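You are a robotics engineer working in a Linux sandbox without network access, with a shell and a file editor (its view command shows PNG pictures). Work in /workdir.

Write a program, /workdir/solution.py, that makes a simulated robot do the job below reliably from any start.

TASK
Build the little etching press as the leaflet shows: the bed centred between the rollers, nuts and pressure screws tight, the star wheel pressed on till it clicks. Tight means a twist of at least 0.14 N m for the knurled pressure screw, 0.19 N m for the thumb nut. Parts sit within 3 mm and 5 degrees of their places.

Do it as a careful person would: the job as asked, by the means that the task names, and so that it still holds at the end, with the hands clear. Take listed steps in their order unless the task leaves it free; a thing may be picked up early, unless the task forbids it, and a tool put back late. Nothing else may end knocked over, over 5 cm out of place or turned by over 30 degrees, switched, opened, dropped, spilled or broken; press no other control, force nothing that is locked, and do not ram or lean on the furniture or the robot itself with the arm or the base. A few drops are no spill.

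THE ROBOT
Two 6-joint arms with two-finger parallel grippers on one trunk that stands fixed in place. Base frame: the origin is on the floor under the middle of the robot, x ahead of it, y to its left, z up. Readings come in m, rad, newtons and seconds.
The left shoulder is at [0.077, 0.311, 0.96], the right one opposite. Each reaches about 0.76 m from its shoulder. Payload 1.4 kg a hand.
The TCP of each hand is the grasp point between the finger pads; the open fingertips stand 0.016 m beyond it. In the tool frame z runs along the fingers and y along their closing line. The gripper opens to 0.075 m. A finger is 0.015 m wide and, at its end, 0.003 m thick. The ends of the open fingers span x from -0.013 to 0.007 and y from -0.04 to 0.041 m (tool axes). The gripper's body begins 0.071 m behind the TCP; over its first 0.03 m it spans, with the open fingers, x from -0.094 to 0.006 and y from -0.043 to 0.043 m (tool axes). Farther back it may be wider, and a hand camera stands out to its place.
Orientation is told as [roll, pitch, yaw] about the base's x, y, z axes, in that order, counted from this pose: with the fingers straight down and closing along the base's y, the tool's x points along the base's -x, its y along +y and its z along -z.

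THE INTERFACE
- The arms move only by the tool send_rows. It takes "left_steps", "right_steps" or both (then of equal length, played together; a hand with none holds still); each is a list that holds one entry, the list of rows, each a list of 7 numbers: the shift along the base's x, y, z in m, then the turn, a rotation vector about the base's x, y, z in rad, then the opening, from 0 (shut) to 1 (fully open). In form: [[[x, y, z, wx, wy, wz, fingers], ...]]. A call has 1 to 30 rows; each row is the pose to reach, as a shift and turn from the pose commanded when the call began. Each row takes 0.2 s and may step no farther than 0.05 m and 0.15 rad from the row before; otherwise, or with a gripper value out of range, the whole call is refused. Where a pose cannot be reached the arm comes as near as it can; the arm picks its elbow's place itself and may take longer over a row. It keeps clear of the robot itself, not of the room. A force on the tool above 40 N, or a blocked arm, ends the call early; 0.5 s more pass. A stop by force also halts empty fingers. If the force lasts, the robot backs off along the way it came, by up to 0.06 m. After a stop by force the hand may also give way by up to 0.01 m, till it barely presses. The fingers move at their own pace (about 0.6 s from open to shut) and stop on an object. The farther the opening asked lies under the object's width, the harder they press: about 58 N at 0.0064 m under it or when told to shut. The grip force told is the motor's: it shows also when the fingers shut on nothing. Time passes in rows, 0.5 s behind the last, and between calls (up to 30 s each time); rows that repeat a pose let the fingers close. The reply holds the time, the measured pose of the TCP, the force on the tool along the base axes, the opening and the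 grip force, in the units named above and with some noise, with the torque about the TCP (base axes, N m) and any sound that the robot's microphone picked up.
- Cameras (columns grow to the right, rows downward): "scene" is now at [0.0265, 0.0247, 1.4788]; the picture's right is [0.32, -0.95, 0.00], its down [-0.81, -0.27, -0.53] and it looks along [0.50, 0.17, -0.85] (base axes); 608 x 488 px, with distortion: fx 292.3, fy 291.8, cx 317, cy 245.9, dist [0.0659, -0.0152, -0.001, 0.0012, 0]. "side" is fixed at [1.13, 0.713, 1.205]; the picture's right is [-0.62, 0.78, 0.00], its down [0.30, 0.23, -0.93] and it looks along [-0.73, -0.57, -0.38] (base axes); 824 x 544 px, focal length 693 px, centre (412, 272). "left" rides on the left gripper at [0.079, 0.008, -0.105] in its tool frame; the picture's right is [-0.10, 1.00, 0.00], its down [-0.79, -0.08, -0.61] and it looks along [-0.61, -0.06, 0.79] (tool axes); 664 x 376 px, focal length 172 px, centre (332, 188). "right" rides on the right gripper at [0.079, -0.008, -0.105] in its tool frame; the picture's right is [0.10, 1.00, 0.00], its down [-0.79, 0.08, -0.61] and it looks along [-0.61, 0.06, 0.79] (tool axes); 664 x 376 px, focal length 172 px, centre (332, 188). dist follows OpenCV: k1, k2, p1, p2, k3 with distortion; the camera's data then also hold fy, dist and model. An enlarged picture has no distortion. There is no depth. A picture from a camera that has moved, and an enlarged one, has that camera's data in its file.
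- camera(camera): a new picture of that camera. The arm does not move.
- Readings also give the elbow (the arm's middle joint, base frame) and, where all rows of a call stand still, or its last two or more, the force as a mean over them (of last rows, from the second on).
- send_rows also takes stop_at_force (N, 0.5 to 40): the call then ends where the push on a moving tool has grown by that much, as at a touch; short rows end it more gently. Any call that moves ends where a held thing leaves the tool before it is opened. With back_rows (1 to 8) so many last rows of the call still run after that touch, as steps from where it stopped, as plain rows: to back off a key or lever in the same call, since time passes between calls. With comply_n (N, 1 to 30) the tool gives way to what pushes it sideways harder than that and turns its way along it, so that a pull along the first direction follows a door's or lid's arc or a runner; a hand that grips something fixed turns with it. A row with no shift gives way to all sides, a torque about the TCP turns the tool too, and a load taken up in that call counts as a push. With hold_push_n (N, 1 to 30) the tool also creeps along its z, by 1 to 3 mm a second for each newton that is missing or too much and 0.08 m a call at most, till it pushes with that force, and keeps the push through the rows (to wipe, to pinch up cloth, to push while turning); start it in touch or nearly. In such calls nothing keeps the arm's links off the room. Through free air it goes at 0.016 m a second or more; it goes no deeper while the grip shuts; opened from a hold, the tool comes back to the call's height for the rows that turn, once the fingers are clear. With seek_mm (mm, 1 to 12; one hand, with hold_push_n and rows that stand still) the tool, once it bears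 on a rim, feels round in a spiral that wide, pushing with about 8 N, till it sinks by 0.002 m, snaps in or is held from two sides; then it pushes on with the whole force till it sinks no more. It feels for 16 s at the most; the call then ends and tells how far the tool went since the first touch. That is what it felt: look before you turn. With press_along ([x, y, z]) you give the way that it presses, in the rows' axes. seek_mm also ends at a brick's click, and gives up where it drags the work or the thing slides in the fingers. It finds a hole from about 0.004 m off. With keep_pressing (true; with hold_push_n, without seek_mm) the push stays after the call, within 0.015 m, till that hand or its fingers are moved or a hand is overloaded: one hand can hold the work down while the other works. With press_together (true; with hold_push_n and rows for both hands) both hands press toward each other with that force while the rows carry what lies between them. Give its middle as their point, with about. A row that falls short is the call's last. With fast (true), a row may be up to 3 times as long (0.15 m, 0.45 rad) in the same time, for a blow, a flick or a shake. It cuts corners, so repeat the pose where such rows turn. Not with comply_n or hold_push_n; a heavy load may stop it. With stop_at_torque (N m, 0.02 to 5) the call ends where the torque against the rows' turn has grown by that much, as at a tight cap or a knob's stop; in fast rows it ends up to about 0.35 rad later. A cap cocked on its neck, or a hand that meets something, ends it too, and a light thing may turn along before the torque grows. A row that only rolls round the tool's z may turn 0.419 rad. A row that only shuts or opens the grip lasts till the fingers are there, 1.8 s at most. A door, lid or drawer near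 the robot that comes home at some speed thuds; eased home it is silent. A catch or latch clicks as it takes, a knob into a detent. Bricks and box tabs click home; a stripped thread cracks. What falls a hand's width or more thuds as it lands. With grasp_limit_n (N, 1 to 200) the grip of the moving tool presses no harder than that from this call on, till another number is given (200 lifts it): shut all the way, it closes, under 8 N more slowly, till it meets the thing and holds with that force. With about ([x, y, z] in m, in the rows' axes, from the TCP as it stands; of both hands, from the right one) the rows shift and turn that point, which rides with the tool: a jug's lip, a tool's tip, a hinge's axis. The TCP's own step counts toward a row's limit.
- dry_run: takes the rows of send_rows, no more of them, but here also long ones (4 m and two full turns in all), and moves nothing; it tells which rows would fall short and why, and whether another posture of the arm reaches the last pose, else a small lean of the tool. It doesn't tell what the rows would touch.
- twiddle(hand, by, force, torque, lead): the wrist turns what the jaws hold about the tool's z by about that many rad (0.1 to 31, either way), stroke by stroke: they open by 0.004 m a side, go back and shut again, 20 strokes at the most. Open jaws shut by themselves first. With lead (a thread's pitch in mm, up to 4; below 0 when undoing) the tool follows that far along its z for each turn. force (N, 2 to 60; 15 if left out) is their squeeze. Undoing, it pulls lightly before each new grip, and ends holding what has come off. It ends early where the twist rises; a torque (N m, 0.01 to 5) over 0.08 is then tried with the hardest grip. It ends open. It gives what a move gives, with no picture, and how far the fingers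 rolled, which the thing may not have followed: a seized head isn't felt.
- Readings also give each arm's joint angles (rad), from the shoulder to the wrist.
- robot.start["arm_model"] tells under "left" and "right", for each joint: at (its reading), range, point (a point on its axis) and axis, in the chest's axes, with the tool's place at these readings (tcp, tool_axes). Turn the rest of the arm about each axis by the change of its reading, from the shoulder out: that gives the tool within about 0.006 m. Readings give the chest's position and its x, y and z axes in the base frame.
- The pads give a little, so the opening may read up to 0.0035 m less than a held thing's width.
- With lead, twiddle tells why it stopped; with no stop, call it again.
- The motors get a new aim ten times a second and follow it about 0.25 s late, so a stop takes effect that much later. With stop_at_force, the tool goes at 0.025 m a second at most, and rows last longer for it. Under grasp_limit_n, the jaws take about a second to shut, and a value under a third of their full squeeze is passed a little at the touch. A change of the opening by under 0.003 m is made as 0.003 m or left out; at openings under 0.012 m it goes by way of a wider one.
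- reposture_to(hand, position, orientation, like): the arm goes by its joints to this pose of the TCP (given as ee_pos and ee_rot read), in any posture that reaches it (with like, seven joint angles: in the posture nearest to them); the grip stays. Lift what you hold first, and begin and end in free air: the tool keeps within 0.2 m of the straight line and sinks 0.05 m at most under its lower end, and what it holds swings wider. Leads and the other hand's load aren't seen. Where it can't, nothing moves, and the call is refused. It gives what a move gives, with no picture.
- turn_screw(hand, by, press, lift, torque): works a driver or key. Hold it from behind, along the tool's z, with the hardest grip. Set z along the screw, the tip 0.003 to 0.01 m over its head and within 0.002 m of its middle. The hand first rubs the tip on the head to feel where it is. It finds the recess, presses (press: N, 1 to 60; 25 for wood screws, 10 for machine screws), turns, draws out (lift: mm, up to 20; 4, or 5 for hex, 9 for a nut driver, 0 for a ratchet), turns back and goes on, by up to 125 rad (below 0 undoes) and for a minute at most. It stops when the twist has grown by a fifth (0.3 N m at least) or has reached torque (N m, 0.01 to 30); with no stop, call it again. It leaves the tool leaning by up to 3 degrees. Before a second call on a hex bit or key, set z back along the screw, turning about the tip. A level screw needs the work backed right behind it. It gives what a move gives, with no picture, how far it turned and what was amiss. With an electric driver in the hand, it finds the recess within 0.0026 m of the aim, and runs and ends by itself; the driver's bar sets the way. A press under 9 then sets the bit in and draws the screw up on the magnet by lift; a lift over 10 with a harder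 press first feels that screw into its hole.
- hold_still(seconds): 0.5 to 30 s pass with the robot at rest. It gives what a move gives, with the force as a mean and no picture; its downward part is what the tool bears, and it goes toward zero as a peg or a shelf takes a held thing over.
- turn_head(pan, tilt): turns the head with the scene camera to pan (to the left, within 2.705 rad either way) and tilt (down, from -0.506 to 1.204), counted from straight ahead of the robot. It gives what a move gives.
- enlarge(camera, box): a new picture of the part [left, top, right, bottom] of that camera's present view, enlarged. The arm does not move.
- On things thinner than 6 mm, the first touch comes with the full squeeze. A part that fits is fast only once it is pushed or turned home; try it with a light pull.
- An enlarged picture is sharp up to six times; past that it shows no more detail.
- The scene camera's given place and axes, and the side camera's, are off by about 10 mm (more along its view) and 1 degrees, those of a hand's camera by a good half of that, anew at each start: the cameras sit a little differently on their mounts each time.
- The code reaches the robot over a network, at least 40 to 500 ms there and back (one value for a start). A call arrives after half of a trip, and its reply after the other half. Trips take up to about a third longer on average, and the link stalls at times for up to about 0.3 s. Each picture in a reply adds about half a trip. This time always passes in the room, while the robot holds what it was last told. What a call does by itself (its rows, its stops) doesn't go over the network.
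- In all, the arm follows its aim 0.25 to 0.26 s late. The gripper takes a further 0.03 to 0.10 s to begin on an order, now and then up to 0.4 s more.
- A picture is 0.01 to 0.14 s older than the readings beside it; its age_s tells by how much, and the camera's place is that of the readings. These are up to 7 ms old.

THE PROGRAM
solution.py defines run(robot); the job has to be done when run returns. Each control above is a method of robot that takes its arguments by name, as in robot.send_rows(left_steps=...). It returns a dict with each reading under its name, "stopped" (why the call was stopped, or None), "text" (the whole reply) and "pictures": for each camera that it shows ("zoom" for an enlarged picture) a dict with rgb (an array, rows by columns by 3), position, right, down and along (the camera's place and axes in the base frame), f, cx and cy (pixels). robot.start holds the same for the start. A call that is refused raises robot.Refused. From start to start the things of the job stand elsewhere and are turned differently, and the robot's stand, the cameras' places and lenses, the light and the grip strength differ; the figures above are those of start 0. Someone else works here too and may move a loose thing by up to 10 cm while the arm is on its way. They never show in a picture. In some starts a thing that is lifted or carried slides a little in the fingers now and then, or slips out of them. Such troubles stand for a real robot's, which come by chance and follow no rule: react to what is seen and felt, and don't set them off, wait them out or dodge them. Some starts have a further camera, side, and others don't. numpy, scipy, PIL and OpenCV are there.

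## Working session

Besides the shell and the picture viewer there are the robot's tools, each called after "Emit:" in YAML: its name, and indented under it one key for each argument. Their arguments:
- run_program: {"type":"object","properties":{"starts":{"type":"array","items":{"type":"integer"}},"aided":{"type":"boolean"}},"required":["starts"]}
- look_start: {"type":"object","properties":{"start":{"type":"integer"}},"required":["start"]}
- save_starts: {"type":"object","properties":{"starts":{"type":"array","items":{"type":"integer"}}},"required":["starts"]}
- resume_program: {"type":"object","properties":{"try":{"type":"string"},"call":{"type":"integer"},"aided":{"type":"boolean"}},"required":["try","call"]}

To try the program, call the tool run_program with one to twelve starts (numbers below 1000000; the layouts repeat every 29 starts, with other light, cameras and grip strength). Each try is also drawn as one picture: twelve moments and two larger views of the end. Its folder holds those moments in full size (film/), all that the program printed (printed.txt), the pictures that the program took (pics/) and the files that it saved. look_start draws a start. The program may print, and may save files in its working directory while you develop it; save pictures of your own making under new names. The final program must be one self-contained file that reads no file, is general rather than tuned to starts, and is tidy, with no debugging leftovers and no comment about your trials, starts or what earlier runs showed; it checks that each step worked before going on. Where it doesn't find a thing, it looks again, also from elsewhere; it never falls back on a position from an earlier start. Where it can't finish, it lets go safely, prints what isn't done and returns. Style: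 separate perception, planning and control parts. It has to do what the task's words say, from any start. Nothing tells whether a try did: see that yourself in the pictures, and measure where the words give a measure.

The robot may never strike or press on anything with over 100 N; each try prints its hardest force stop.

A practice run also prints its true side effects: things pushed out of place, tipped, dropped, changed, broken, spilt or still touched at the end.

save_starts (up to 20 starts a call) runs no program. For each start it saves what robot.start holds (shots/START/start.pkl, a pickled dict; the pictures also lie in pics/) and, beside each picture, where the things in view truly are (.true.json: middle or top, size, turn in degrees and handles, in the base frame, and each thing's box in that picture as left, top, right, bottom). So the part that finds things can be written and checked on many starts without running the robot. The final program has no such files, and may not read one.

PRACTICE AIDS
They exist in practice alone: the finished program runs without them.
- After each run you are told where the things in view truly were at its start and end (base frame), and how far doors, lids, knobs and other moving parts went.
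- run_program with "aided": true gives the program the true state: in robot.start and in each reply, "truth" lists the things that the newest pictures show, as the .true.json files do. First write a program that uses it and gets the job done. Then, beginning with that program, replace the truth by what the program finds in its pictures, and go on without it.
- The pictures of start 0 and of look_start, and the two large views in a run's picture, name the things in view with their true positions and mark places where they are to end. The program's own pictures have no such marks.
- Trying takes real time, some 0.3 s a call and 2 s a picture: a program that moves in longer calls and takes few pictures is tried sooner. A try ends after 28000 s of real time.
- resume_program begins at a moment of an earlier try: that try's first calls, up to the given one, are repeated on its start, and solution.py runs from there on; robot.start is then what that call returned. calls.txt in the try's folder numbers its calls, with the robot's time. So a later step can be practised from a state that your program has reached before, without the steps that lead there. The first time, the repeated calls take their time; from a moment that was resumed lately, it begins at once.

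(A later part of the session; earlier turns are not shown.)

```bash
cd /workdir; cat src/d_edges.py src/e_calibration.py src/f_bench.py
```

```text
# ======================================================================================
# Perception: pictures, and fitting a mesh to the edges in them
# ======================================================================================
class View:
    """A picture without distortion and the pose that its camera is said to have."""

    def __init__(self, picture):
        self.rgb = np.ascontiguousarray(picture["rgb"])
        self.f, self.centre = float(picture["f"]), np.array([picture["cx"], picture["cy"]], float) - 0.5
        axes = np.column_stack([picture["right"], picture["down"], picture["along"]])
        self.told = pose(Rotation.from_matrix(axes).as_matrix(), picture["position"])
        self.size = np.array(self.rgb.shape[1::-1])
        self._tones = {}

    def tones(self, blur):
        """The picture on a scale that gives dark and light parts a like contrast."""
        if blur not in self._tones:
            smooth = cv2.GaussianBlur(self.rgb.astype(np.float32), (0, 0), blur)
            self._tones[blur] = np.log(smooth + 30)
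        return self._tones[blur]

    def project(self, points):
        return points[..., :2] / np.maximum(points[..., 2:], 1e-3) * self.f + self.centre

    def rays(self, pixels):
        xy = (np.asarray(pixels, float) - self.centre) / self.f
        return np.concatenate([xy, np.ones(xy.shape[:-1] + (1,))], -1)

    def holds(self, pixels, border=0):
        return ((pixels >= border) & (pixels <= self.size - 1 - border)).all(-1)


def hidden(points, mesh, slack=0.0008):
    """Which points lie behind the mesh; both are given in the camera's frame."""
    front = ((mesh.normals * mesh.corners[:, 0]).sum(1) < 0) & (mesh.corners[:, :, 2].max(1) > 0.005)
    a, b, c = mesh.corners[front].transpose(1, 0, 2)
    volume = (np.cross(a, b) * c).sum(1)
    solid = np.abs(volume) > 1e-14
    a, b, c, volume, signs = a[solid], b[solid], c[solid], volume[solid, None], mesh.signs[front][solid]
    nearer = (points * (1 - slack / np.linalg.norm(points, axis=1, keepdims=True)) + [3e-6, 2e-6, 0])
    nearer = nearer.astype(np.float32)
    u, v, w = (nearer @ (np.cross(p, q) / volume).astype(np.float32).T for p, q in ((b, c), (c, a), (a, b)))
    return ((u > 0) & (v > 0) & (w > 0) & (u + v + w > 1)) @ signs.astype(np.float32) > 0.5


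class Outline:
    """Points on the visible edges of a mesh at a pose in the camera's frame."""

    def __init__(self, view, mesh, placed, screen=None, most=500):
        local = mesh.at(placed)
        sight = local.ends.mean(1)
        facing = -(local.sides * sight[:, None]).sum(2) / np.linalg.norm(sight, axis=1, keepdims=True)
        rim = (facing[:, 0] > 0) != (facing[:, 1] > 0)
        shown = np.flatnonzero((rim | (mesh.sharp & (facing.min(1) > 0))) & (local.ends[:, :, 2].min(1) > 0.02))
        pixels = view.project(local.ends[shown])
        inside = ((pixels.max(1) > 0) & (pixels.min(1) < view.size)).all(1)
        shown, pixels = shown[inside], pixels[inside]
        lengths = np.minimum(np.linalg.norm(pixels[:, 1] - pixels[:, 0], axis=1), 1500)
        run = np.r_[0, np.cumsum(lengths)]
        solid = local if screen is None else join(local, screen)
        spacing = max(3.0, run[-1] / (6 * most))
        marks = np.arange(spacing / 2, run[-1], spacing)
        k = np.searchsorted(run, marks, side="right") - 1
        share = ((marks - run[k]) / lengths[k])[:, None]
        ends = mesh.ends[shown[k]]
        points = ends[:, 0] + share * (ends[:, 1] - ends[:, 0])
        seen = apply(placed, points)
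        keep = np.flatnonzero(view.holds(view.project(seen), 4))
        keep = keep[::max(1, len(keep) // (2 * most))]
        keep = keep[~hidden(seen[keep], solid)]
        along = (pixels[k, 1] - pixels[k, 0])[keep] / lengths[k][keep, None]
        self.points, self.across = points[keep], np.c_[-along[:, 1], along[:, 0]]
        self.edge, self.share, self.rim = shown[k][keep], share[keep], rim[shown[k]][keep]
        self.pixels = view.project(seen[keep])

    def __len__(self):
        return len(self.points)


EDGE_FAINT, EDGE_CLEAR, MESH_ACCURACY = 0.012, 0.06, 0.00016


def edge_profiles(view, pixels, across, span, blur):
    """How fast the tone and the colour change along each point's normal, at offsets -span .. span."""
    offsets = np.arange(-span - 1, span + 2, dtype=np.float32)
    grid = pixels[:, None] + across[:, None] * offsets[:, None]
    along = np.c_[across[:, 1], -across[:, 0]][:, None]
    tones = sum(cv2.remap(view.tones(blur), (grid + s * along).astype(np.float32), None, cv2.INTER_LINEAR,
                          borderMode=cv2.BORDER_REPLICATE) for s in (-1.5, 0, 1.5)) / 3
    return [np.linalg.norm(c[:, 2:] - c[:, :-2], axis=2) / 2 for c in (tones, np.exp(tones))]


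def nearest_edges(view, pixels, across, reach):
    """For each point the offset of the likeliest edge about reach pixels around it, and its clearness.

    Tones choose the edge; colours, which don't draw it to its dark side, tell just where it is."""
    span = int(2.5 * reach + 2)
    strength, change = edge_profiles(view, pixels, across, span, 0.9 if reach < 5 else 1.4)
    here, offsets = strength[:, 1:-1], np.arange(-span + 1, span)
    peak = (here >= strength[:, :-2]) & (here > strength[:, 2:]) & (here > EDGE_FAINT)
    clearness = peak * here / (here + EDGE_CLEAR)
    best = (clearness * np.exp(-0.5 * (offsets / reach) ** 2)).argmax(1)
    rows = np.arange(len(best))
    before, top, after = (change[rows, best + k] for k in range(3))
    fine = np.clip(0.5 * (before - after) / np.minimum(before - 2 * top + after, -1e-6), -1, 1)
    return offsets[best] + fine, clearness[rows, best]


class Fit:
    """A pose in the camera's frame, how well the picture bears it out, and how firmly it is fixed."""

    def __init__(self, placed, score=0.0, count=0, information=None):
        self.placed, self.score, self.count, self.information = placed, score, count, information

    def evidence(self, chance=0.3):
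        """How many more points lie on edges than would by chance."""
        return (self.score - chance) * self.count


def refine(view, mesh, placed, screen=None, reaches=(6, 3, 2, 1.5), prior=None, most=500):
    """Draws the pose to the picture's edges. prior is a pose and the information (6 x 6) about it."""
    centre, belief = prior or (placed, np.diag(1 / np.array([0.03] * 3 + [0.3] * 3) ** 2))
    for reach in reaches:
        outline = Outline(view, mesh, placed, screen, most)
        if len(outline) < 12:
            return Fit(placed)
        offsets, clearness = nearest_edges(view, outline.pixels, outline.across, reach)
        goal = (outline.pixels * outline.across).sum(1) + offsets
        noise = max(0.4 * reach, 0.6) * math.sqrt(max(len(outline) / 40, 1))
        for _ in range(3):
            seen = apply(placed, outline.points)
            miss = goal - (view.project(seen) * outline.across).sum(1)
            slope = np.c_[outline.across, -(outline.across * seen[:, :2]).sum(1) / seen[:, 2]]
            slope = (slope * view.f / seen[:, 2:]) @ placed[:3, :3]
            jacobian = np.c_[slope, np.cross(outline.points, slope)]
            weighted = jacobian.T * (clearness / (1 + (miss / (0.6 * reach)) ** 2) / noise ** 2)
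            information = weighted @ jacobian
            pull = weighted @ miss + belief @ pose_twist(inverse(placed) @ centre)
            placed = placed @ twist_pose(np.linalg.solve(information + belief, pull))
    tolerance = np.maximum(1.0, MESH_ACCURACY * view.f / seen[:, 2])
    agreement = np.minimum(clearness / 0.35, 1) * np.exp(-0.5 * (miss / tolerance) ** 2)
    return Fit(placed, float(agreement.mean()), len(outline), information)


def oriented_edges(view, step):
    """Eight maps, shrunk by step, of how clear an edge of each direction is at each place."""
    key = ("oriented", step)
    if key not in view._tones:
        tones = view.tones(max(0.9, 0.45 * step))[::step, ::step]
        dx, dy = (cv2.Sobel(tones, -1, i, 1 - i, ksize=3) / 8 for i in (1, 0))
        xx, xy, yy = (dx * dx).sum(2), (dx * dy).sum(2), (dy * dy).sum(2)
        strength, direction = np.sqrt(xx + yy), 0.5 * np.arctan2(2 * xy, xx - yy)
        clearness = strength ** 2 / (strength ** 2 + EDGE_CLEAR ** 2)
        view._tones[key] = np.stack([clearness * (np.cos(direction - k * math.pi / 8) ** 6 - 0.2)
                                     for k in range(8)])
    return view._tones[key]


def slide(view, mesh, placed, radius, screen=None):
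    """The best sideways shift of a pose, within radius pixels, and its score."""
    outline = Outline(view, mesh, placed, screen, 120)
    if len(outline) < 12:
        return placed, -1.0
    extent = np.ptp(outline.pixels, axis=0).max()
    step = int(np.clip(extent / 70, 1, 4))
    span = int(radius / step) + 1
    maps = np.pad(oriented_edges(view, step), ((0, 0), (span, span + 1), (span, span + 1)))
    bins = np.round(np.arctan2(outline.across[:, 1], outline.across[:, 0]) * 8 / math.pi).astype(int) % 8
    cells = np.round(outline.pixels / step).astype(int)
    total = sum(maps[k, v:v + 2 * span + 1, u:u + 2 * span + 1] for k, (u, v) in zip(bins, cells)) / len(outline)
    v, u = np.unravel_index(total.argmax(), total.shape)
    middle = outline.pixels.mean(0)
    before, after = view.rays([middle, middle + step * np.array([u - span, v - span])])
    return pose(rot(turn_onto(before, after))) @ placed, float(total.max())


def search(view, mesh, guesses, radius, screen=None, prior=None, tries=3):
    """The best fit from several guesses, each of which may be radius metres off sideways.

    prior, if given, makes a prior for refine from a pose."""
    slid = sorted((slide(view, mesh, g, radius * view.f / g[2, 3], screen) for g in guesses), key=lambda s: -s[1])
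    fits = [refine(view, mesh, placed, screen, (6, 4, 3, 2, 1.5, 1.5), prior and prior(placed))
            for placed, _ in slid[:tries]]
    return max(fits, key=Fit.evidence)
# ======================================================================================
# Perception: where the arms and the cameras truly are
# ======================================================================================
def variances(*spreads):
    return np.diag(np.concatenate([np.ravel(s) for s in spreads]) ** 2)


JOINT_SPREAD, MOUNT_SPREAD = [0.008, 0.012, 0.015, 0.06, 0.025, 0.06], [0.006, 0.006, 0.013] + [0.012] * 3
ARM_SPREAD = JOINT_SPREAD + MOUNT_SPREAD + [0.003] * 3 + [0.015] * 3
FINGER_PLAY = variances([0.0003] * 3, [0.004] * 3)
USUAL_TABLE_HEIGHT = 0.75
CAMERA_PLAY = {"scene": variances([0.0002] * 3, [0.0004] * 3), "hand": variances([0.0008] * 3, [0.003] * 3)}


class Calibration:
    """A Kalman filter over the errors of both arms and of the three cameras, and over the stand's pose."""
    SLOTS = {"left": slice(0, 18), "right": slice(18, 36), "scene": slice(36, 42), "stand": slice(42, 46)}

    def __init__(self, start):
        self.mounts = {hand: inverse(read_pose(start, hand)) @ View(start["pictures"][hand]).told for hand in HANDS}
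        self.state = np.r_[np.zeros(44), USUAL_TABLE_HEIGHT, 0]
        self.covariance = variances(ARM_SPREAD, ARM_SPREAD, [0.01, 0.01, 0.022], [0.018] * 3, np.zeros(4))

    def _slot(self, name, state):
        return (self.state if state is None else state)[self.SLOTS[name]]

    def chain(self, hand, state=None):
        errors = self._slot(hand, state)
        return Chain(hand, errors[:6].copy(), errors[12:])

    def mount(self, hand, state=None):
        return self.mounts[hand] @ twist_pose(self._slot(hand, state)[6:12])

    def posture(self, hand, told):
        """The joint readings that go with the pose told for a hand's camera."""
        return joint_angles(hand, told @ inverse(self.mounts[hand]))

    def camera(self, name, told, state=None):
        if name == "scene":
            return told @ twist_pose(self._slot(name, state))
        return self.chain(name, state).tool(self.posture(name, told)) @ self.mount(name, state)

    def stand(self, state=None):
        return flat_pose(*self._slot("stand", state))

    def doubt_stand(self, spreads, at=None):
        """Widens what is believed of the stand's x, y, z and yaw, about a new pose if one is given."""
        slot = self.SLOTS["stand"]
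        if at is not None:
            self.state[slot] = np.r_[at[:3, 3], wrap(yaw_of(at), math.pi)]
        self.covariance[slot, slot] += variances(spreads)

    def pin_stand(self):
        """Takes the stand's present pose as the frame that all later errors are counted in."""
        slot, p = self.SLOTS["stand"], self.covariance
        self.covariance = p - p[:, slot] @ np.linalg.pinv(p[slot, slot]) @ p[slot]

    def foresee(self, predict, play, state=None):
        """The pose in a camera's frame that predict makes of the state, its slopes and its covariance."""
        state = self.state if state is None else state
        placed = predict(state)
        back = inverse(placed)
        changes = np.array([back @ predict(state + 1e-6 * e) for e in np.eye(len(state))]) / 1e-6
        slopes = changes[:, (0, 1, 2, 2, 0, 1), (3, 3, 3, 1, 2, 0)].T
        return placed, slopes, slopes @ self.covariance @ slopes.T + adjoint(back) @ play @ adjoint(back).T

    def absorb(self, predict, play, fit):
        """Takes in a fit that was made under the prior from foresee."""
        state = self.state
        for _ in range(3):
            placed, slopes, spread = self.foresee(predict, play, state)
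            gain = self.covariance @ slopes.T @ np.linalg.inv(spread)
            state = self.state + gain @ (pose_twist(inverse(placed) @ fit.placed) + slopes @ (state - self.state))
        left = np.linalg.inv(np.linalg.inv(spread) + fit.information)
        self.state, self.covariance = state, self.covariance - gain @ (spread - left) @ gain.T
# ======================================================================================
# Perception: what is on the table
# ======================================================================================
class Thing:
    """A part at a pose. Once it is fitted to the press the pose counts from the stand."""

    def __init__(self, kind, at, fitted=False, rest=None):
        self.kind, self.at, self.fitted, self.carried, self.rest = kind, at, fitted, False, rest or kind.rests[0]

    @property
    def fallen(self):
        return self.rest.turn.any()


class Bench:
    """What is believed to be where."""

    def __init__(self, calibration):
        self.calibration, self.things, self.ground = calibration, [], np.zeros((0, 2), np.float32)

    def note_ground(self):
        """Wherever things lie there is table; so there is between them."""
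        feet = [apply(at, kind.bounds)[:, :2] for kind, at in self.placed()]
        self.ground = cv2.convexHull(np.concatenate([self.ground] + feet).astype(np.float32))[:, 0]

    def covers(self, points):
        return np.array([cv2.pointPolygonTest(self.ground, (float(x), float(y)), False) >= 0 for x, y, _ in points])

    @property
    def stand(self):
        return self.calibration.stand()

    @property
    def table(self):
        return self.stand[2, 3]

    def fitted(self):
        return [t for t in self.things if t.fitted]

    def occupant(self, seat):
        return next((t for t in self.fitted() if t.kind is seat.kind and apart(t.at, seat.at)[0] < 0.02), None)

    def press(self, without=()):
        """The stand with the parts on it as one kind. Of the parts only the bridges, which sit firm, show edges."""
        parts = [(t.kind.mesh if t.kind is BRIDGE else t.kind.mesh.without_edges()).at(t.at)
                 for t in self.fitted() if t not in without]
        return Kind(STAND.name, 1, join(STAND.mesh, *parts), STAND.solids, [])

    def loose(self, kind):
        return [t for t in self.things if t.kind is kind and not t.fitted]

    def lacking(self):
        return [kind for kind in PARTS if sum(t.kind is kind for t in self.things) < kind.count]

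    def placed(self, without=()):
        """The kind and the pose of everything but the things named and those in a hand."""
        stand = self.stand
        rest = [(t.kind, stand @ t.at if t.fitted else t.at) for t in self.things
                if t not in without and not t.carried]
        return rest if STAND in without else [(STAND, stand)] + rest

    def room(self, without=()):
        return Room(self.table, [solid for kind, at in self.placed(without) for solid in placed_solids(kind, at)])

    def screen(self, camera, centre, radius, without=()):
        """In a camera's frame, the meshes that may hide some of a ball."""
        back, sight = inverse(camera), centre - camera[:3, 3]
        meshes = []
        for kind, at in self.placed(without):
            middle = apply(at, kind.middle) - camera[:3, 3]
            share = np.clip(middle @ sight / (sight @ sight), 0, 1)
            if norm(middle - share * sight) < kind.radius + share * radius:
                meshes.append(kind.mesh.without_edges().at(back @ at))
        return meshes


class Sketch(Bench):
    """A bench as it might be."""
    stand = None

    def __init__(self, stand, things):
        super().__init__(None)
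        self.stand, self.things = stand, things


def ground_colour(pixels):
    """The table's colour, from pixels of which the lighter half mostly shows it."""
    return np.median(pixels[pixels.sum(1) >= np.median(pixels.sum(1))], 0) * 0.96


def colour_masks(rgb, table_colour):
    """The pixels of each of the kit's colours, told by how they differ from the table's."""
    red, green, blue = np.log((cv2.GaussianBlur(rgb, (0, 0), 0.8) + 5.0) / (table_colour + 5.0)).transpose(2, 0, 1)
    warm, cool, light = red - green, blue - green, (red + green + blue) / 3
    return {"green": (warm < -0.18) & (light < -0.2),
            "brown": (warm > 0.12) & (warm < 0.36) & (np.abs(cool) < 0.11) & (light < -0.18),
            "red": (warm > 0.45) & (cool > -0.12),
            "brass": (cool < -0.42) & (warm < 0.35),
            "black": (light < -0.72) & (np.abs(warm) < 0.17) & (cool > 0.03),
            "steel": (cool > 0.085) & (warm < -0.02) & (light > -0.05)}


def within_reach(points):
    return (points[..., 0] > 0.15) & np.any(
        [np.linalg.norm(points[..., :2] - shoulder_of(hand)[:2], axis=-1) < 0.76 for hand in HANDS], 0)


class Shot(View):
    """A view with its camera's best known pose and, in the camera's frame, the meshes that ride before it."""

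    def __init__(self, picture, name, calibration, near=()):
        super().__init__(picture)
        self.name, self.near = name, list(near)
        self.camera = calibration.camera(name, self.told)

    def cast(self, pixels, height):
        """Where the pixels' rays meet a level plane."""
        rays = self.rays(pixels) @ self.camera[:3, :3].T
        return self.camera[:3, 3] + rays * (height - self.camera[2, 3]) / np.minimum(rays[..., 2:], -0.02)

    def pixels(self, points):
        return self.project(apply(inverse(self.camera), points))

    def screen(self, bench, kind, at, without):
        meshes = self.near + bench.screen(self.camera, apply(at, kind.middle), kind.radius, without)
        return join(*meshes) if meshes else None

    def patches(self, table):
        """By colour, the middle pixel and the area in square metres of each patch within the arms' reach."""
        grid = np.stack(np.meshgrid(*map(np.arange, self.size)), -1)
        ground = self.cast(grid, table)
        inside = within_reach(ground)
        if inside.sum() < 100:
            return {}
        masks = colour_masks(self.rgb, ground_colour(self.rgb[inside]))
        found = {}
        for colour, mask in masks.items():
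            joined = cv2.morphologyEx(np.uint8(mask & inside), cv2.MORPH_CLOSE, np.ones((3, 3), np.uint8))
            _, _, stats, middles = cv2.connectedComponentsWithStats(joined)
            ranges = np.linalg.norm(self.cast(middles, table) - self.camera[:3, 3], axis=1)
            found[colour] = list(zip(middles, stats[:, cv2.CC_STAT_AREA] * (ranges / self.f) ** 2))[1:]
        return found
```

```bash
cd /workdir; cat src/g_eyes.py src/h_room.py
```

```text
# ======================================================================================
# Perception: taking pictures and reading poses from them
# ======================================================================================
SURE, FINGERS_SURE, BEYOND_DOUBT = 0.58, 0.68, 0.72
STAND_NUDGES = ((0.0004, 0.0004, 0, 0.002), (0.008, 0.008, 0.001, 0.05))
GRIP_PLAY = variances([0.003, 0.0005, 0.003], [0.015, 0.08, 0.015])
STUD_PLAY = variances([0.0004, 0.0004, 0.0001], [0.0005] * 3)
LYING_PLAY = variances([0.002] * 3, [0.01, 0.01, 0.03])
LOCAL_PLAY = variances([0.0008] * 3, [0.003] * 3)
AS_LAID_OUT, OTHERWISE = slice(1), slice(1, None)
CARRIERS = {HOLDER: (SCREW,), CRADLE: (DRIVE_ROLLER, PRESSURE_ROLLER)}


class Sighting:
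    """A pose in the base frame that a picture bears out; the more edges agree, the more evidence."""

    def __init__(self, kind, rest, at, fit):
        self.kind, self.rest, self.at, self.score, self.evidence = kind, rest, at, fit.score, fit.evidence(0.45)

    def beats(self, other):
        return self.score > other.score + 0.04 and self.evidence > other.evidence + 0.15 * abs(other.evidence)


def overlapping(kind, at, other, other_at):
    centres = apply(at, solid_balls(kind.solids)[:, :3])
    return Room(0, placed_solids(other, other_at)).gap(centres, 0.0) < 0


def scattered(placed, spread, count):
    """The pose, and poses about it that are evenly drawn from a covariance of twists."""
    steps = np.random.default_rng(0).standard_normal((count, 6)) @ np.linalg.cholesky(spread).T
    return [placed] + [placed @ twist_pose(step) for step in steps]


def as_it_rests(spread, rest):
    """A covariance of twists, given in the table's axes, in those of a part."""
    carry = adjoint(pose(rest.axes.T))
    return carry @ spread @ carry.T


def nearer_and_farther(placed, middle, reach):
    """Poses along the line of sight to a point of a mesh, within reach, that look a little larger or smaller."""
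    sight = apply(placed, middle)
    steps = int(reach / (0.025 * norm(sight)))
    return [moved(placed, 0.025 * k * sight) for k in range(-steps, steps + 1) if k]


class Eyes:
    """The three cameras of the robot."""

    def __init__(self, robot, calibration, bench):
        self.robot, self.calibration, self.bench = robot, calibration, bench
        self.lenses = {name: View(robot.start["pictures"][name]) for name in HANDS + ("scene",)}
        self.table_colours = {}

    def turn_head(self, pan, tilt):
        self.robot.turn_head(pan=pan, tilt=tilt)
        self.lenses["scene"] = View(self.robot.camera(camera="scene")["pictures"]["scene"])

    def shot(self, arm, points=None):
        """A picture from an arm's camera, or with None from the head's, enlarged about the points."""
        name, near = arm.hand if arm else "scene", []
        lens = self.lenses[name]
        if arm:
            mount = self.calibration.mount(name)
            camera = arm.tool @ mount
            near.append(gripper_screen(arm.width).at(inverse(mount)))
            if arm.held:
                near.append(arm.held.kind.mesh.without_edges().at(inverse(mount) @ arm.grip))
        else:
            camera = self.calibration.camera(name, lens.told)
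        low, high = np.zeros(2), lens.size
        if points is not None:
            pixels = np.clip(lens.project(apply(inverse(camera), points)), low, high)
            half = np.clip((np.ptp(pixels, axis=0) / lens.size).max() * 0.53, 1 / 12, 0.5) * lens.size
            middle = np.clip((pixels.min(0) + pixels.max(0)) / 2, half, lens.size - half)
            low, high = middle - half, middle + half
        reply = self.robot.enlarge(camera=name, box=np.r_[low, high].round(1).tolist())
        return Shot(reply["pictures"]["zoom"], name, self.calibration, near)

    def shot_of(self, arm, kind, at, spare=0.01):
        return self.shot(arm, apply(at, kind.bounds + spare * np.sign(kind.bounds - kind.middle)))

    def track(self, shot, mesh, predict, play, screen, sure=SURE):
        """Fits a mesh where the calibration expects it, and lets the calibration learn from the fit."""
        placed, _, spread = self.calibration.foresee(predict, play)
        prior = placed, np.linalg.inv(spread)
        doubt = math.sqrt(np.trace(spread[:3, :3]))
        fit = refine(shot, mesh, placed, screen, (6, 4, 3, 2, 1.5), prior) if doubt < 0.004 else Fit(placed)
        if fit.score < sure + 0.1:
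            guesses = scattered(placed, spread, 4 if doubt < 0.004 else 24)
            guesses += nearer_and_farther(placed, mesh.ends.mean((0, 1)), 2.5 * doubt)
            other = search(shot, mesh, guesses, 0.004 + 2 * doubt, screen, lambda _: prior)
            fit = max(fit, other, key=lambda f: f.score)
        if fit.score >= sure:
            self.calibration.absorb(predict, play, fit)
        return fit

    def track_stand(self, shot):
        """The stand's pose as this camera sees it from here, or None."""
        cal = self.calibration
        self.table_colours.setdefault(shot.name, ground_colour(shot.rgb.reshape(-1, 3)))
        fit = self.track(shot, self.bench.press().mesh,
                         lambda state: inverse(cal.camera(shot.name, shot.told, state)) @ cal.stand(state),
                         CAMERA_PLAY["scene" if shot.name == "scene" else "hand"],
                         shot.screen(self.bench, STAND, cal.stand(), [STAND] + self.bench.fitted()))
        shot.camera = cal.camera(shot.name, shot.told)
        return shot.camera @ fit.placed if fit.score >= SURE else None

    def follow_stand(self, arm):
        """Like track_stand, for a stand that may have been nudged since it was last seen."""
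        for nudge in STAND_NUDGES:
            self.calibration.doubt_stand(nudge)
            stand = self.track_stand(self.shot_of(arm, STAND, self.bench.stand, 0.01 + nudge[0]))
            if stand is not None:
                return stand
        return None

    def track_fingers(self, arm):
        """Learns where the hand's camera sits from how it sees the fingers."""
        cal, reach = self.calibration, arm.width / 2 + 0.022
        corners = itertools.product((-0.045, 0.02), (-reach, reach), (-0.04, 0.025))
        shot = self.shot(arm, apply(arm.tool, list(corners)))
        fit = self.track(shot, fingers_mesh(arm.width), lambda state: inverse(cal.mount(arm.hand, state)),
                         FINGER_PLAY, None, FINGERS_SURE)
        return fit.score >= FINGERS_SURE

    def lying(self, shot, kind, rest, guesses, radius, without=(), height_doubt=0.002):
        """The best sighting of a part that rests in a given way, about radius from one of the guesses."""
        back, height = inverse(shot.camera), guesses[0][2, 3]
        belief = np.linalg.inv(as_it_rests(variances([0.03, 0.03, height_doubt], [0.015, 0.015, 0.3]), rest))

        def level(placed):
            place = shot.cast(shot.project(placed[:3, 3]), height)
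            return back @ rest.levelled(pose((shot.camera @ placed)[:3, :3], place)), belief

        screen = shot.screen(self.bench, kind, guesses[0], without)
        fit = search(shot, kind.mesh, [back @ g for g in guesses], radius, screen, level)
        return Sighting(kind, rest, rest.levelled(shot.camera @ fit.placed), fit)

    def around(self, shot, kind, rest, pixel, table, radius, without=(), height_doubt=0.002):
        """The best sighting, at any yaw, of a part whose patch is about a pixel."""
        x, y, _ = shot.cast(pixel, table + rest.height)
        return self.lying(shot, kind, rest, rest.poses((x, y, table)), radius, without, height_doubt)

    def reconsider(self, shot, sighting, spot, radius, without=()):
        """The sighting or, if that is doubtful, a clearly better one of the part as it lies in any way at a spot."""
        kind = sighting.kind
        if sighting.score > BEYOND_DOUBT or spot[2] > self.bench.table + 0.07:
            return sighting
        others = [self.around(shot, kind, rest, shot.pixels(spot), self.bench.table, radius, without, 0.003)
                  for rest in kind.rests]
        return max((s for s in others if s.beats(sighting)), key=lambda s: s.evidence, default=sighting)

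    def relocate(self, arm, thing, radius=0.015):
        """Looks for a loose part about where it is believed to be; tells whether it is there."""
        kind, rest, shot = thing.kind, thing.rest, self.shot_of(arm, thing.kind, thing.at, radius)
        guesses = [turned_about(rest.levelled(thing.at), thing.at[:3, 3], yaw * DEG * EZ) for yaw in (0, -5, 5)]
        sighting = self.lying(shot, kind, rest, guesses[:len(rest.yaws)], radius, [thing], 0.003)
        sighting = self.reconsider(shot, sighting, apply(thing.at, kind.spot), radius, [thing])
        found = sighting.score >= SURE and not self.crowded(sighting, [thing])
        if found:
            thing.at, thing.rest = sighting.at, sighting.rest
        return found

    def crowded(self, sighting, without=()):
        """Whether a sighting is where another thing is known to be."""
        return any(kind not in CARRIERS and overlapping(sighting.kind, sighting.at, kind, at)
                   for kind, at in self.bench.placed(without))

    def confirm(self, arm, thing):
        """Measures anew a loose part that this camera has just seen; tells whether it still is there."""
        kind, shot = thing.kind, self.shot_of(arm, thing.kind, thing.at)
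        at = self.closely(shot, kind.mesh, thing.at, as_it_rests(LYING_PLAY, thing.rest),
                          shot.screen(self.bench, kind, thing.at, [thing]), 0.004)
        if at is None or apart(at, thing.at)[0] > 0.006:
            return self.relocate(arm, thing)
        thing.at = thing.rest.levelled(at)
        return True

    def closely(self, shot, mesh, at, spread, screen, radius):
        """The pose of a mesh that is known to within a covariance, or to within radius if that fails."""
        placed = inverse(shot.camera) @ at
        fit = refine(shot, mesh, placed, screen, (8, 6, 4, 3, 2, 1.5, 1.5), (placed, np.linalg.inv(spread)))
        for good, width, count in ((SURE + 0.12, 1, 12), (SURE + 0.02, 3, 80)):
            if fit.score < good:
                prior = placed, np.linalg.inv(4 * width * spread)
                other = search(shot, mesh, scattered(placed, width * spread, count), radius, screen, lambda _: prior, 2 + width)
                fit = other if other.score > fit.score + 0.03 and other.evidence() > 1.1 * fit.evidence() else fit
        return shot.camera @ fit.placed if fit.score >= SURE - 0.08 else None

    def coloured(self, shot, kind, at):
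        """Whether the picture has a kind's colour where the bulk of such a part would be."""
        frame, half, grown = kind.solids[0]
        grid = np.array(list(itertools.product(np.linspace(-0.6, 0.6, 5), repeat=3))) * (half + [grown, grown, 0])
        u, v = np.clip(shot.pixels(apply(at @ frame, grid)), 0, shot.size - 1).astype(int).T
        share = colour_masks(shot.rgb, self.table_colours[shot.name])[kind.patch[0]][v, u].mean()
        log('colour', kind.name, float(share), np.median(shot.rgb[v, u], 0), self.table_colours[shot.name])
        return share > 0.3

    def in_hand(self, arm, shot):
        """Measures anew how the held part sits in the hand; tells whether it was seen there."""
        kind, tool = arm.held.kind, shot.camera @ inverse(self.calibration.mount(arm.hand))
        grip = kind.squared(arm.grip)
        carry = adjoint(inverse(grip) @ shift(*PINCH))
        spread = carry @ GRIP_PLAY @ carry.T + variances(np.zeros(5), [0.05 * (kind is WHEEL)])
        meshes = shot.near[:1] + self.bench.screen(shot.camera, apply(tool @ grip, kind.middle), kind.radius)
        at = self.closely(shot, kind.mesh, tool @ grip, spread, join(*meshes), 0.012)
        if at is not None:
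            arm.grip = kind.nearest(inverse(tool) @ at, arm.grip)
        return at is not None

    def stand_nearby(self, shot, at, without=()):
        """The stand's pose from a close picture of a piece of it and a pose that is nearly right, or None."""
        focus = apply(shot.camera, 0.15 * unit(shot.rays(shot.size / 2)))
        carry = adjoint(inverse(at) @ pose(position=focus))
        screen = shot.screen(self.bench, STAND, at, [STAND] + self.bench.fitted())
        return self.closely(shot, self.bench.press(without).mesh, at, carry @ LOCAL_PLAY @ carry.T, screen, 0.004)

    def studs(self, shot, at):
        """The stand's pose freed of the little play that the bridges have on the studs."""
        placed = inverse(shot.camera) @ at
        fit = refine(shot, STAND.mesh, placed, shot.screen(self.bench, STAND, at, [STAND]), (4, 3, 2, 1.5),
                     (placed, np.linalg.inv(STUD_PLAY)))
        log('studs', fit.score, fit.count, (pose_twist(inverse(placed) @ fit.placed) * 1000).round(2))
        return shot.camera @ fit.placed if fit.score >= SURE else at

    def candidates(self, shot, kinds, rests, without=(), height_doubt=0.002):
        """For each patch of a fitting colour and size, the sightings of the kinds in a slice of their rests."""
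        patches, found = shot.patches(self.bench.table), []
        for kind in kinds:
            colour, least, most = kind.patch
            for (pixel, area), rest in itertools.product(patches.get(colour, ()), kind.rests[rests]):
                if least < area * 1e6 < most:
                    found.append(self.around(shot, kind, rest, pixel, self.bench.table, 0.008 + 0.35 * kind.radius,
                                             without, height_doubt))
        return [s for s in found if s.score > SURE - 0.1]

    def overview(self):
        """Three pictures from the head that cover what the arms reach."""
        return [self.shot(None, [(x, y + side, self.bench.table) for x in (0.22, 0.85) for side in (-0.24, 0.24)])
                for y in (0.07, -0.33, 0.47)]

    def find_stand(self):
        """Looks from the head for the bare stand, by its colour; tells whether it was found."""
        for shot in self.overview():
            found = self.candidates(shot, [STAND], AS_LAID_OUT, [STAND], 0.03)
            for sighting in sorted(found, key=lambda s: -s.evidence)[:1]:
                self.calibration.doubt_stand([0.02, 0.02, 0.03, 0.05], sighting.at)
                if self.track_stand(self.shot_of(None, STAND, sighting.at, 0.02)) is not None:
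                    return True
        return False

    def find_stand_again(self):
        """Looks from the head for the stand all about its last place; tells whether it was found."""
        bench = self.bench
        guesses = [bench.stand @ pose(rot_z(yaw * DEG)) for yaw in range(-36, 37, 6)]
        sighting = self.lying(self.shot_of(None, STAND, bench.stand, 0.1), bench.press(), STAND.rests[0], guesses, 0.11,
                              [STAND] + bench.fitted())
        if sighting.score > SURE - 0.1:
            self.calibration.doubt_stand([0.005, 0.005, 0, 0.02], sighting.at)
        return self.track_stand(self.shot_of(None, STAND, bench.stand, 0.02)) is not None

    def drop_moved(self, shots):
        """Takes off the bench the loose parts that the pictures show to be gone from their places."""
        for thing in [t for kind in PARTS for t in self.bench.loose(kind) if not t.carried]:
            middle = apply(thing.at, thing.kind.middle)
            shot = min(shots, key=lambda s: np.abs(s.pixels(middle) / s.size - 0.5).max())
            placed, mesh = inverse(shot.camera) @ thing.at, thing.kind.mesh
            screen = shot.screen(self.bench, thing.kind, thing.at, [thing])
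            in_sight = len(Outline(shot, mesh, placed, screen)) > 0.6 * len(Outline(shot, mesh, placed))
            if in_sight and self.lying(shot, thing.kind, thing.rest, [thing.at], 0.008, [thing]).score < SURE \
                    and not self.relocate(None, thing):
                self.bench.things.remove(thing)

    def add_missing(self, arm, shots):
        """Puts on the bench those parts in the pictures that it lacks, each after a closer look."""
        bench = self.bench
        for rests in (AS_LAID_OUT, OTHERWISE):
            found = [s for shot in shots for s in self.candidates(shot, bench.lacking(), rests)] if bench.lacking() else []
            looked = []
            for sighting in sorted(found, key=lambda s: -s.evidence):
                kind, spot = sighting.kind, apply(sighting.at, sighting.kind.spot)
                if kind not in bench.lacking() or self.crowded(sighting) \
                        or any(patch == kind.patch and norm(spot - other) < 0.008 for patch, other in looked):
                    continue
                looked.append((kind.patch, spot))
                best = self.identify(self.shot_of(arm, kind, sighting.at), kind.patch, spot)
                if best.score >= SURE and best.kind in bench.lacking() and not self.crowded(best):
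                    bench.things.append(Thing(best.kind, best.at, rest=best.rest))
                    log('ADDED', best.kind.name, best.at[:3, 3] * 1000, best.rest.turn / DEG, best.score)

    def identify(self, shot, patch, spot):
        """The best sighting at a spot of any of the parts that show such a patch."""
        rivals = [self.around(shot, kind, kind.rests[0], shot.pixels(spot), self.bench.table, 0.012)
                  for kind in PARTS if kind.patch == patch]
        if max(rival.score for rival in rivals) < BEYOND_DOUBT:
            rivals = [self.reconsider(shot, rival, spot, 0.012) for rival in rivals]
        return max(rivals, key=lambda s: s.evidence)

    def add_carriers(self):
        """Puts the holder under the screws and the cradle under the rollers, where each pair is laid out."""
        for carrier, kinds in CARRIERS.items():
            pair = [t.at[:3, 3] for kind in kinds for t in self.bench.loose(kind)]
            if len(pair) == 2 and norm(pair[0] - pair[1]) < 0.09:
                self.bench.things = [t for t in self.bench.things if t.kind is not carrier]
                (x, y, _), (dx, dy, _) = (pair[0] + pair[1]) / 2, pair[0] - pair[1]
                at = flat_pose(x, y, self.bench.table, math.atan2(dy, dx))
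                guesses = [at @ pose(rot_z(yaw * DEG)) for yaw in (0, -7, 7)]
                sighting = self.lying(self.shot_of(None, carrier, at), carrier, carrier.rests[0], guesses, 0.01)
                self.bench.things.append(Thing(carrier, sighting.at if sighting.score > SURE - 0.1 else at))
# ======================================================================================
# Planning: how much room the arm has
# ======================================================================================
def finger_balls():
    """Balls (x, y, z, radius in mm) that fill a finger whose inner face is at y = 0."""
    heights, backs, halves = (-52, -39, -19, 1, 14.4), (-92, -60, -38, -19, -5), (10.5, 8, 4.4, 2.5, 1.6)
    balls = []
    for z in (14.4, 10, 5, -1, -8, -17, -27, -39, -52):
        radius, back = np.interp(z, heights, halves), np.interp(z, heights, backs)
        count = int((7 - back) / max(1.4 * radius, 6.5)) + 1
        balls += [(x, radius + 0.05 * (14 - z), z, radius) for x in np.linspace(back + radius, 7 - radius, count)]
    return np.array(balls) / 1000


FINGER_BALLS = finger_balls()
BODY_BALLS = np.array([(x, y, -77, 11) for x in np.linspace(-81, -6, 6) for y in (-34, 34)]
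                      + [(x, y, -70, 5) for x in (-90, 1) for y in np.linspace(-38, 38, 11)]
                      + [(x, y, -77, 11) for x in (-81, -6) for y in (-17, 0, 17)]
                      + [(-44, 0, z, 34) for z in (-100, -135, -170)] + [(-76, 0, -100, 19)]
                      + [(x, 3, -120, 9) for x in np.linspace(-2, 62, 6)] + [(87, 9, -119, 22)]) / 1000
LINK_BALLS = ((2, np.array([(x, 0, 60, 42) for x in (60, 110, 160, 205, 245)]) / 1000),
              (3, np.array([(0, 0, -37, 42), (50, 0, -74, 36), (75, 0, -74, 36)]) / 1000))
STEADY_ELBOW = 1.0


def hand_balls(hand, width):
    one = FINGER_BALLS + [0, width / 2, 0, 0]
    return np.concatenate([one, one * [1, -1, 1, 1], BODY_BALLS * [1, side_of(hand), 1, 1]])


def solid_balls(solids):
    """Balls that roughly fill the solids."""
    balls = []
    for frame, half, grown in solids:
        half = half + [grown, grown, 0]
        radius = max(half.min(), 0.006)
        lines = [np.linspace(-1, 1, int(h / radius) + 1) * (h - radius) if h > radius else [0] for h in half]
        balls += [np.r_[apply(frame, p), radius] for p in itertools.product(*lines)]
    return np.array(balls)


def placed_solids(kind, at):
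    return [(at @ frame, half, grown) for frame, half, grown in kind.solids]


def gaps(points, solid):
    frame, half, grown = solid
    over = np.abs((points - frame[:3, 3]) @ frame[:3, :3]) - half
    across = np.hypot(*np.maximum(over[:, :2], 0).T) + np.minimum(over[:, :2].max(1), 0) - grown
    return np.hypot(np.maximum(across, 0), np.maximum(over[:, 2], 0)) + np.minimum(np.maximum(across, over[:, 2]), 0)


class Room:
    """The table's height and the solids on it."""
    FAR = 0.03

    def __init__(self, table, solids):
        self.table, self.solids = table, solids

    def gap(self, centres, radii):
        """For each set of balls the least gap to a solid, up to FAR."""
        points, radii = centres.reshape(-1, 3), np.broadcast_to(radii, centres.shape[:-1]).ravel()
        least = np.full(len(points), self.FAR)
        low, high = points.min(0) - 0.07, points.max(0) + 0.07
        for solid in self.solids:
            frame, half, grown = solid
            extent = np.abs(frame[:3, :3]) @ (half + [grown, grown, 0])
            if (frame[:3, 3] + extent < low).any() or (frame[:3, 3] - extent > high).any():
                continue
            near = np.flatnonzero(points[:, 2] - radii < frame[2, 3] + extent[2] + self.FAR)
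            least[near] = np.minimum(least[near], gaps(points[near], solid) - radii[near])
        return least.reshape(centres.shape[:-1]).min(-1)

    def clearance(self, chain, q, balls):
        """For each posture the gap of the arm, with these balls on its tool, to the solids and to the table."""
        links = chain.links(q)
        groups = [(links[-1], balls)] + [(links[k], some) for k, some in LINK_BALLS]
        centres = np.concatenate([apply(m, some[:, :3]) for m, some in groups], -2)
        radii = np.concatenate([some[:, 3] for _, some in groups])
        return self.gap(centres, radii), (centres[..., 2] - radii).min(-1) - self.table

    def ease(self, chain, tools, width, way, ample=0.005):
        """From 0 (impossible) to 1: how freely the hand gets to each tool pose by the shift way, backwards."""
        flat, balls = tools.reshape(-1, 4, 4), hand_balls(chain.hand, width)
        ends = [chain.joints(moved(flat, way * share)) for share in (0, 1)]
        result = np.clip(np.min([np.minimum(chain.margin(q) / 0.25, (q[:, 2] - JOINT_LOW[2]) / STEADY_ELBOW)
                                 for q in ends], 0), 0, 1) ** 0.5
        for share in np.linspace(0, 1, int(norm(way) / 0.008) + 2):
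            left = np.flatnonzero(result > 0)
            if len(left):
                beside, under = self.clearance(chain, chain.joints(moved(flat[left], way * share)), balls)
                result[left] = np.minimum(result[left], np.clip(beside / ample, 0, 1) * (under > -0.001))
        return result.reshape(tools.shape[:-2])

    def route(self, chain, start, goal, balls):
        """Postures from start to goal, over the things on the table."""
        best = None
        for height in self.table + np.array([0, 0.08, 0.14, 0.2, 0.24, 0.28, 0.32]):
            path = densified(chain, [start, raised(chain, start, height), raised(chain, goal, height), goal], 0.008)
            gap = np.minimum(*self.clearance(chain, path, balls))
            run = np.arange(len(path)) * 0.008
            wanted = np.minimum(0.022, np.minimum(gap[0] + 0.25 * run, gap[-1] + 0.25 * run[::-1])) - 0.002
            spare = (gap - wanted).min()
            if best is None or spare > best[0] + 0.001:
                best = spare, path
            if spare >= 0:
                break
        return best[1]


def raised(chain, q, height):
    """The posture with the tool lifted to a height, drawn in and leaning outward as far as that takes."""
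    tool = chain.tool(q)
    if tool[2, 3] >= height:
        return q
    outward = rot_z(chain.bearing(tool[:3, 3]))
    lean, back = (a.ravel() for a in np.meshgrid(np.arange(5) * 0.12, np.arange(25) * 0.01))
    places = np.r_[tool[:2, 3], height] - back[:, None] * outward[:, 0]
    postures = chain.joints(pose(outward @ rot_y(-lean) @ outward.T @ tool[:3, :3], places))
    return postures[np.argmin(back + 0.15 * lean + 10 * np.maximum(0.08 - chain.margin(postures), 0))]


def path_lengths(chain, path):
    """The length run up to each posture; a turn of the tool by 3 rad counts as 1 m."""
    tools = chain.tool(path)
    distance, angle = apart(tools[:-1], tools[1:])
    return np.r_[0, np.cumsum(np.maximum(distance, angle / 3) + 1e-9)]


def resampled(path, run, marks):
    return np.stack([np.interp(marks, run, joint) for joint in np.transpose(path)], -1)


def densified(chain, postures, step):
    """Evenly spaced postures on the straight lines, in joint space, through those given."""
    fine = resampled(postures, np.arange(len(postures)), np.linspace(0, len(postures) - 1, 20 * len(postures) - 19))
    run = path_lengths(chain, fine)
    return resampled(fine, run, np.linspace(0, run[-1], int(run[-1] / step) + 2))
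```

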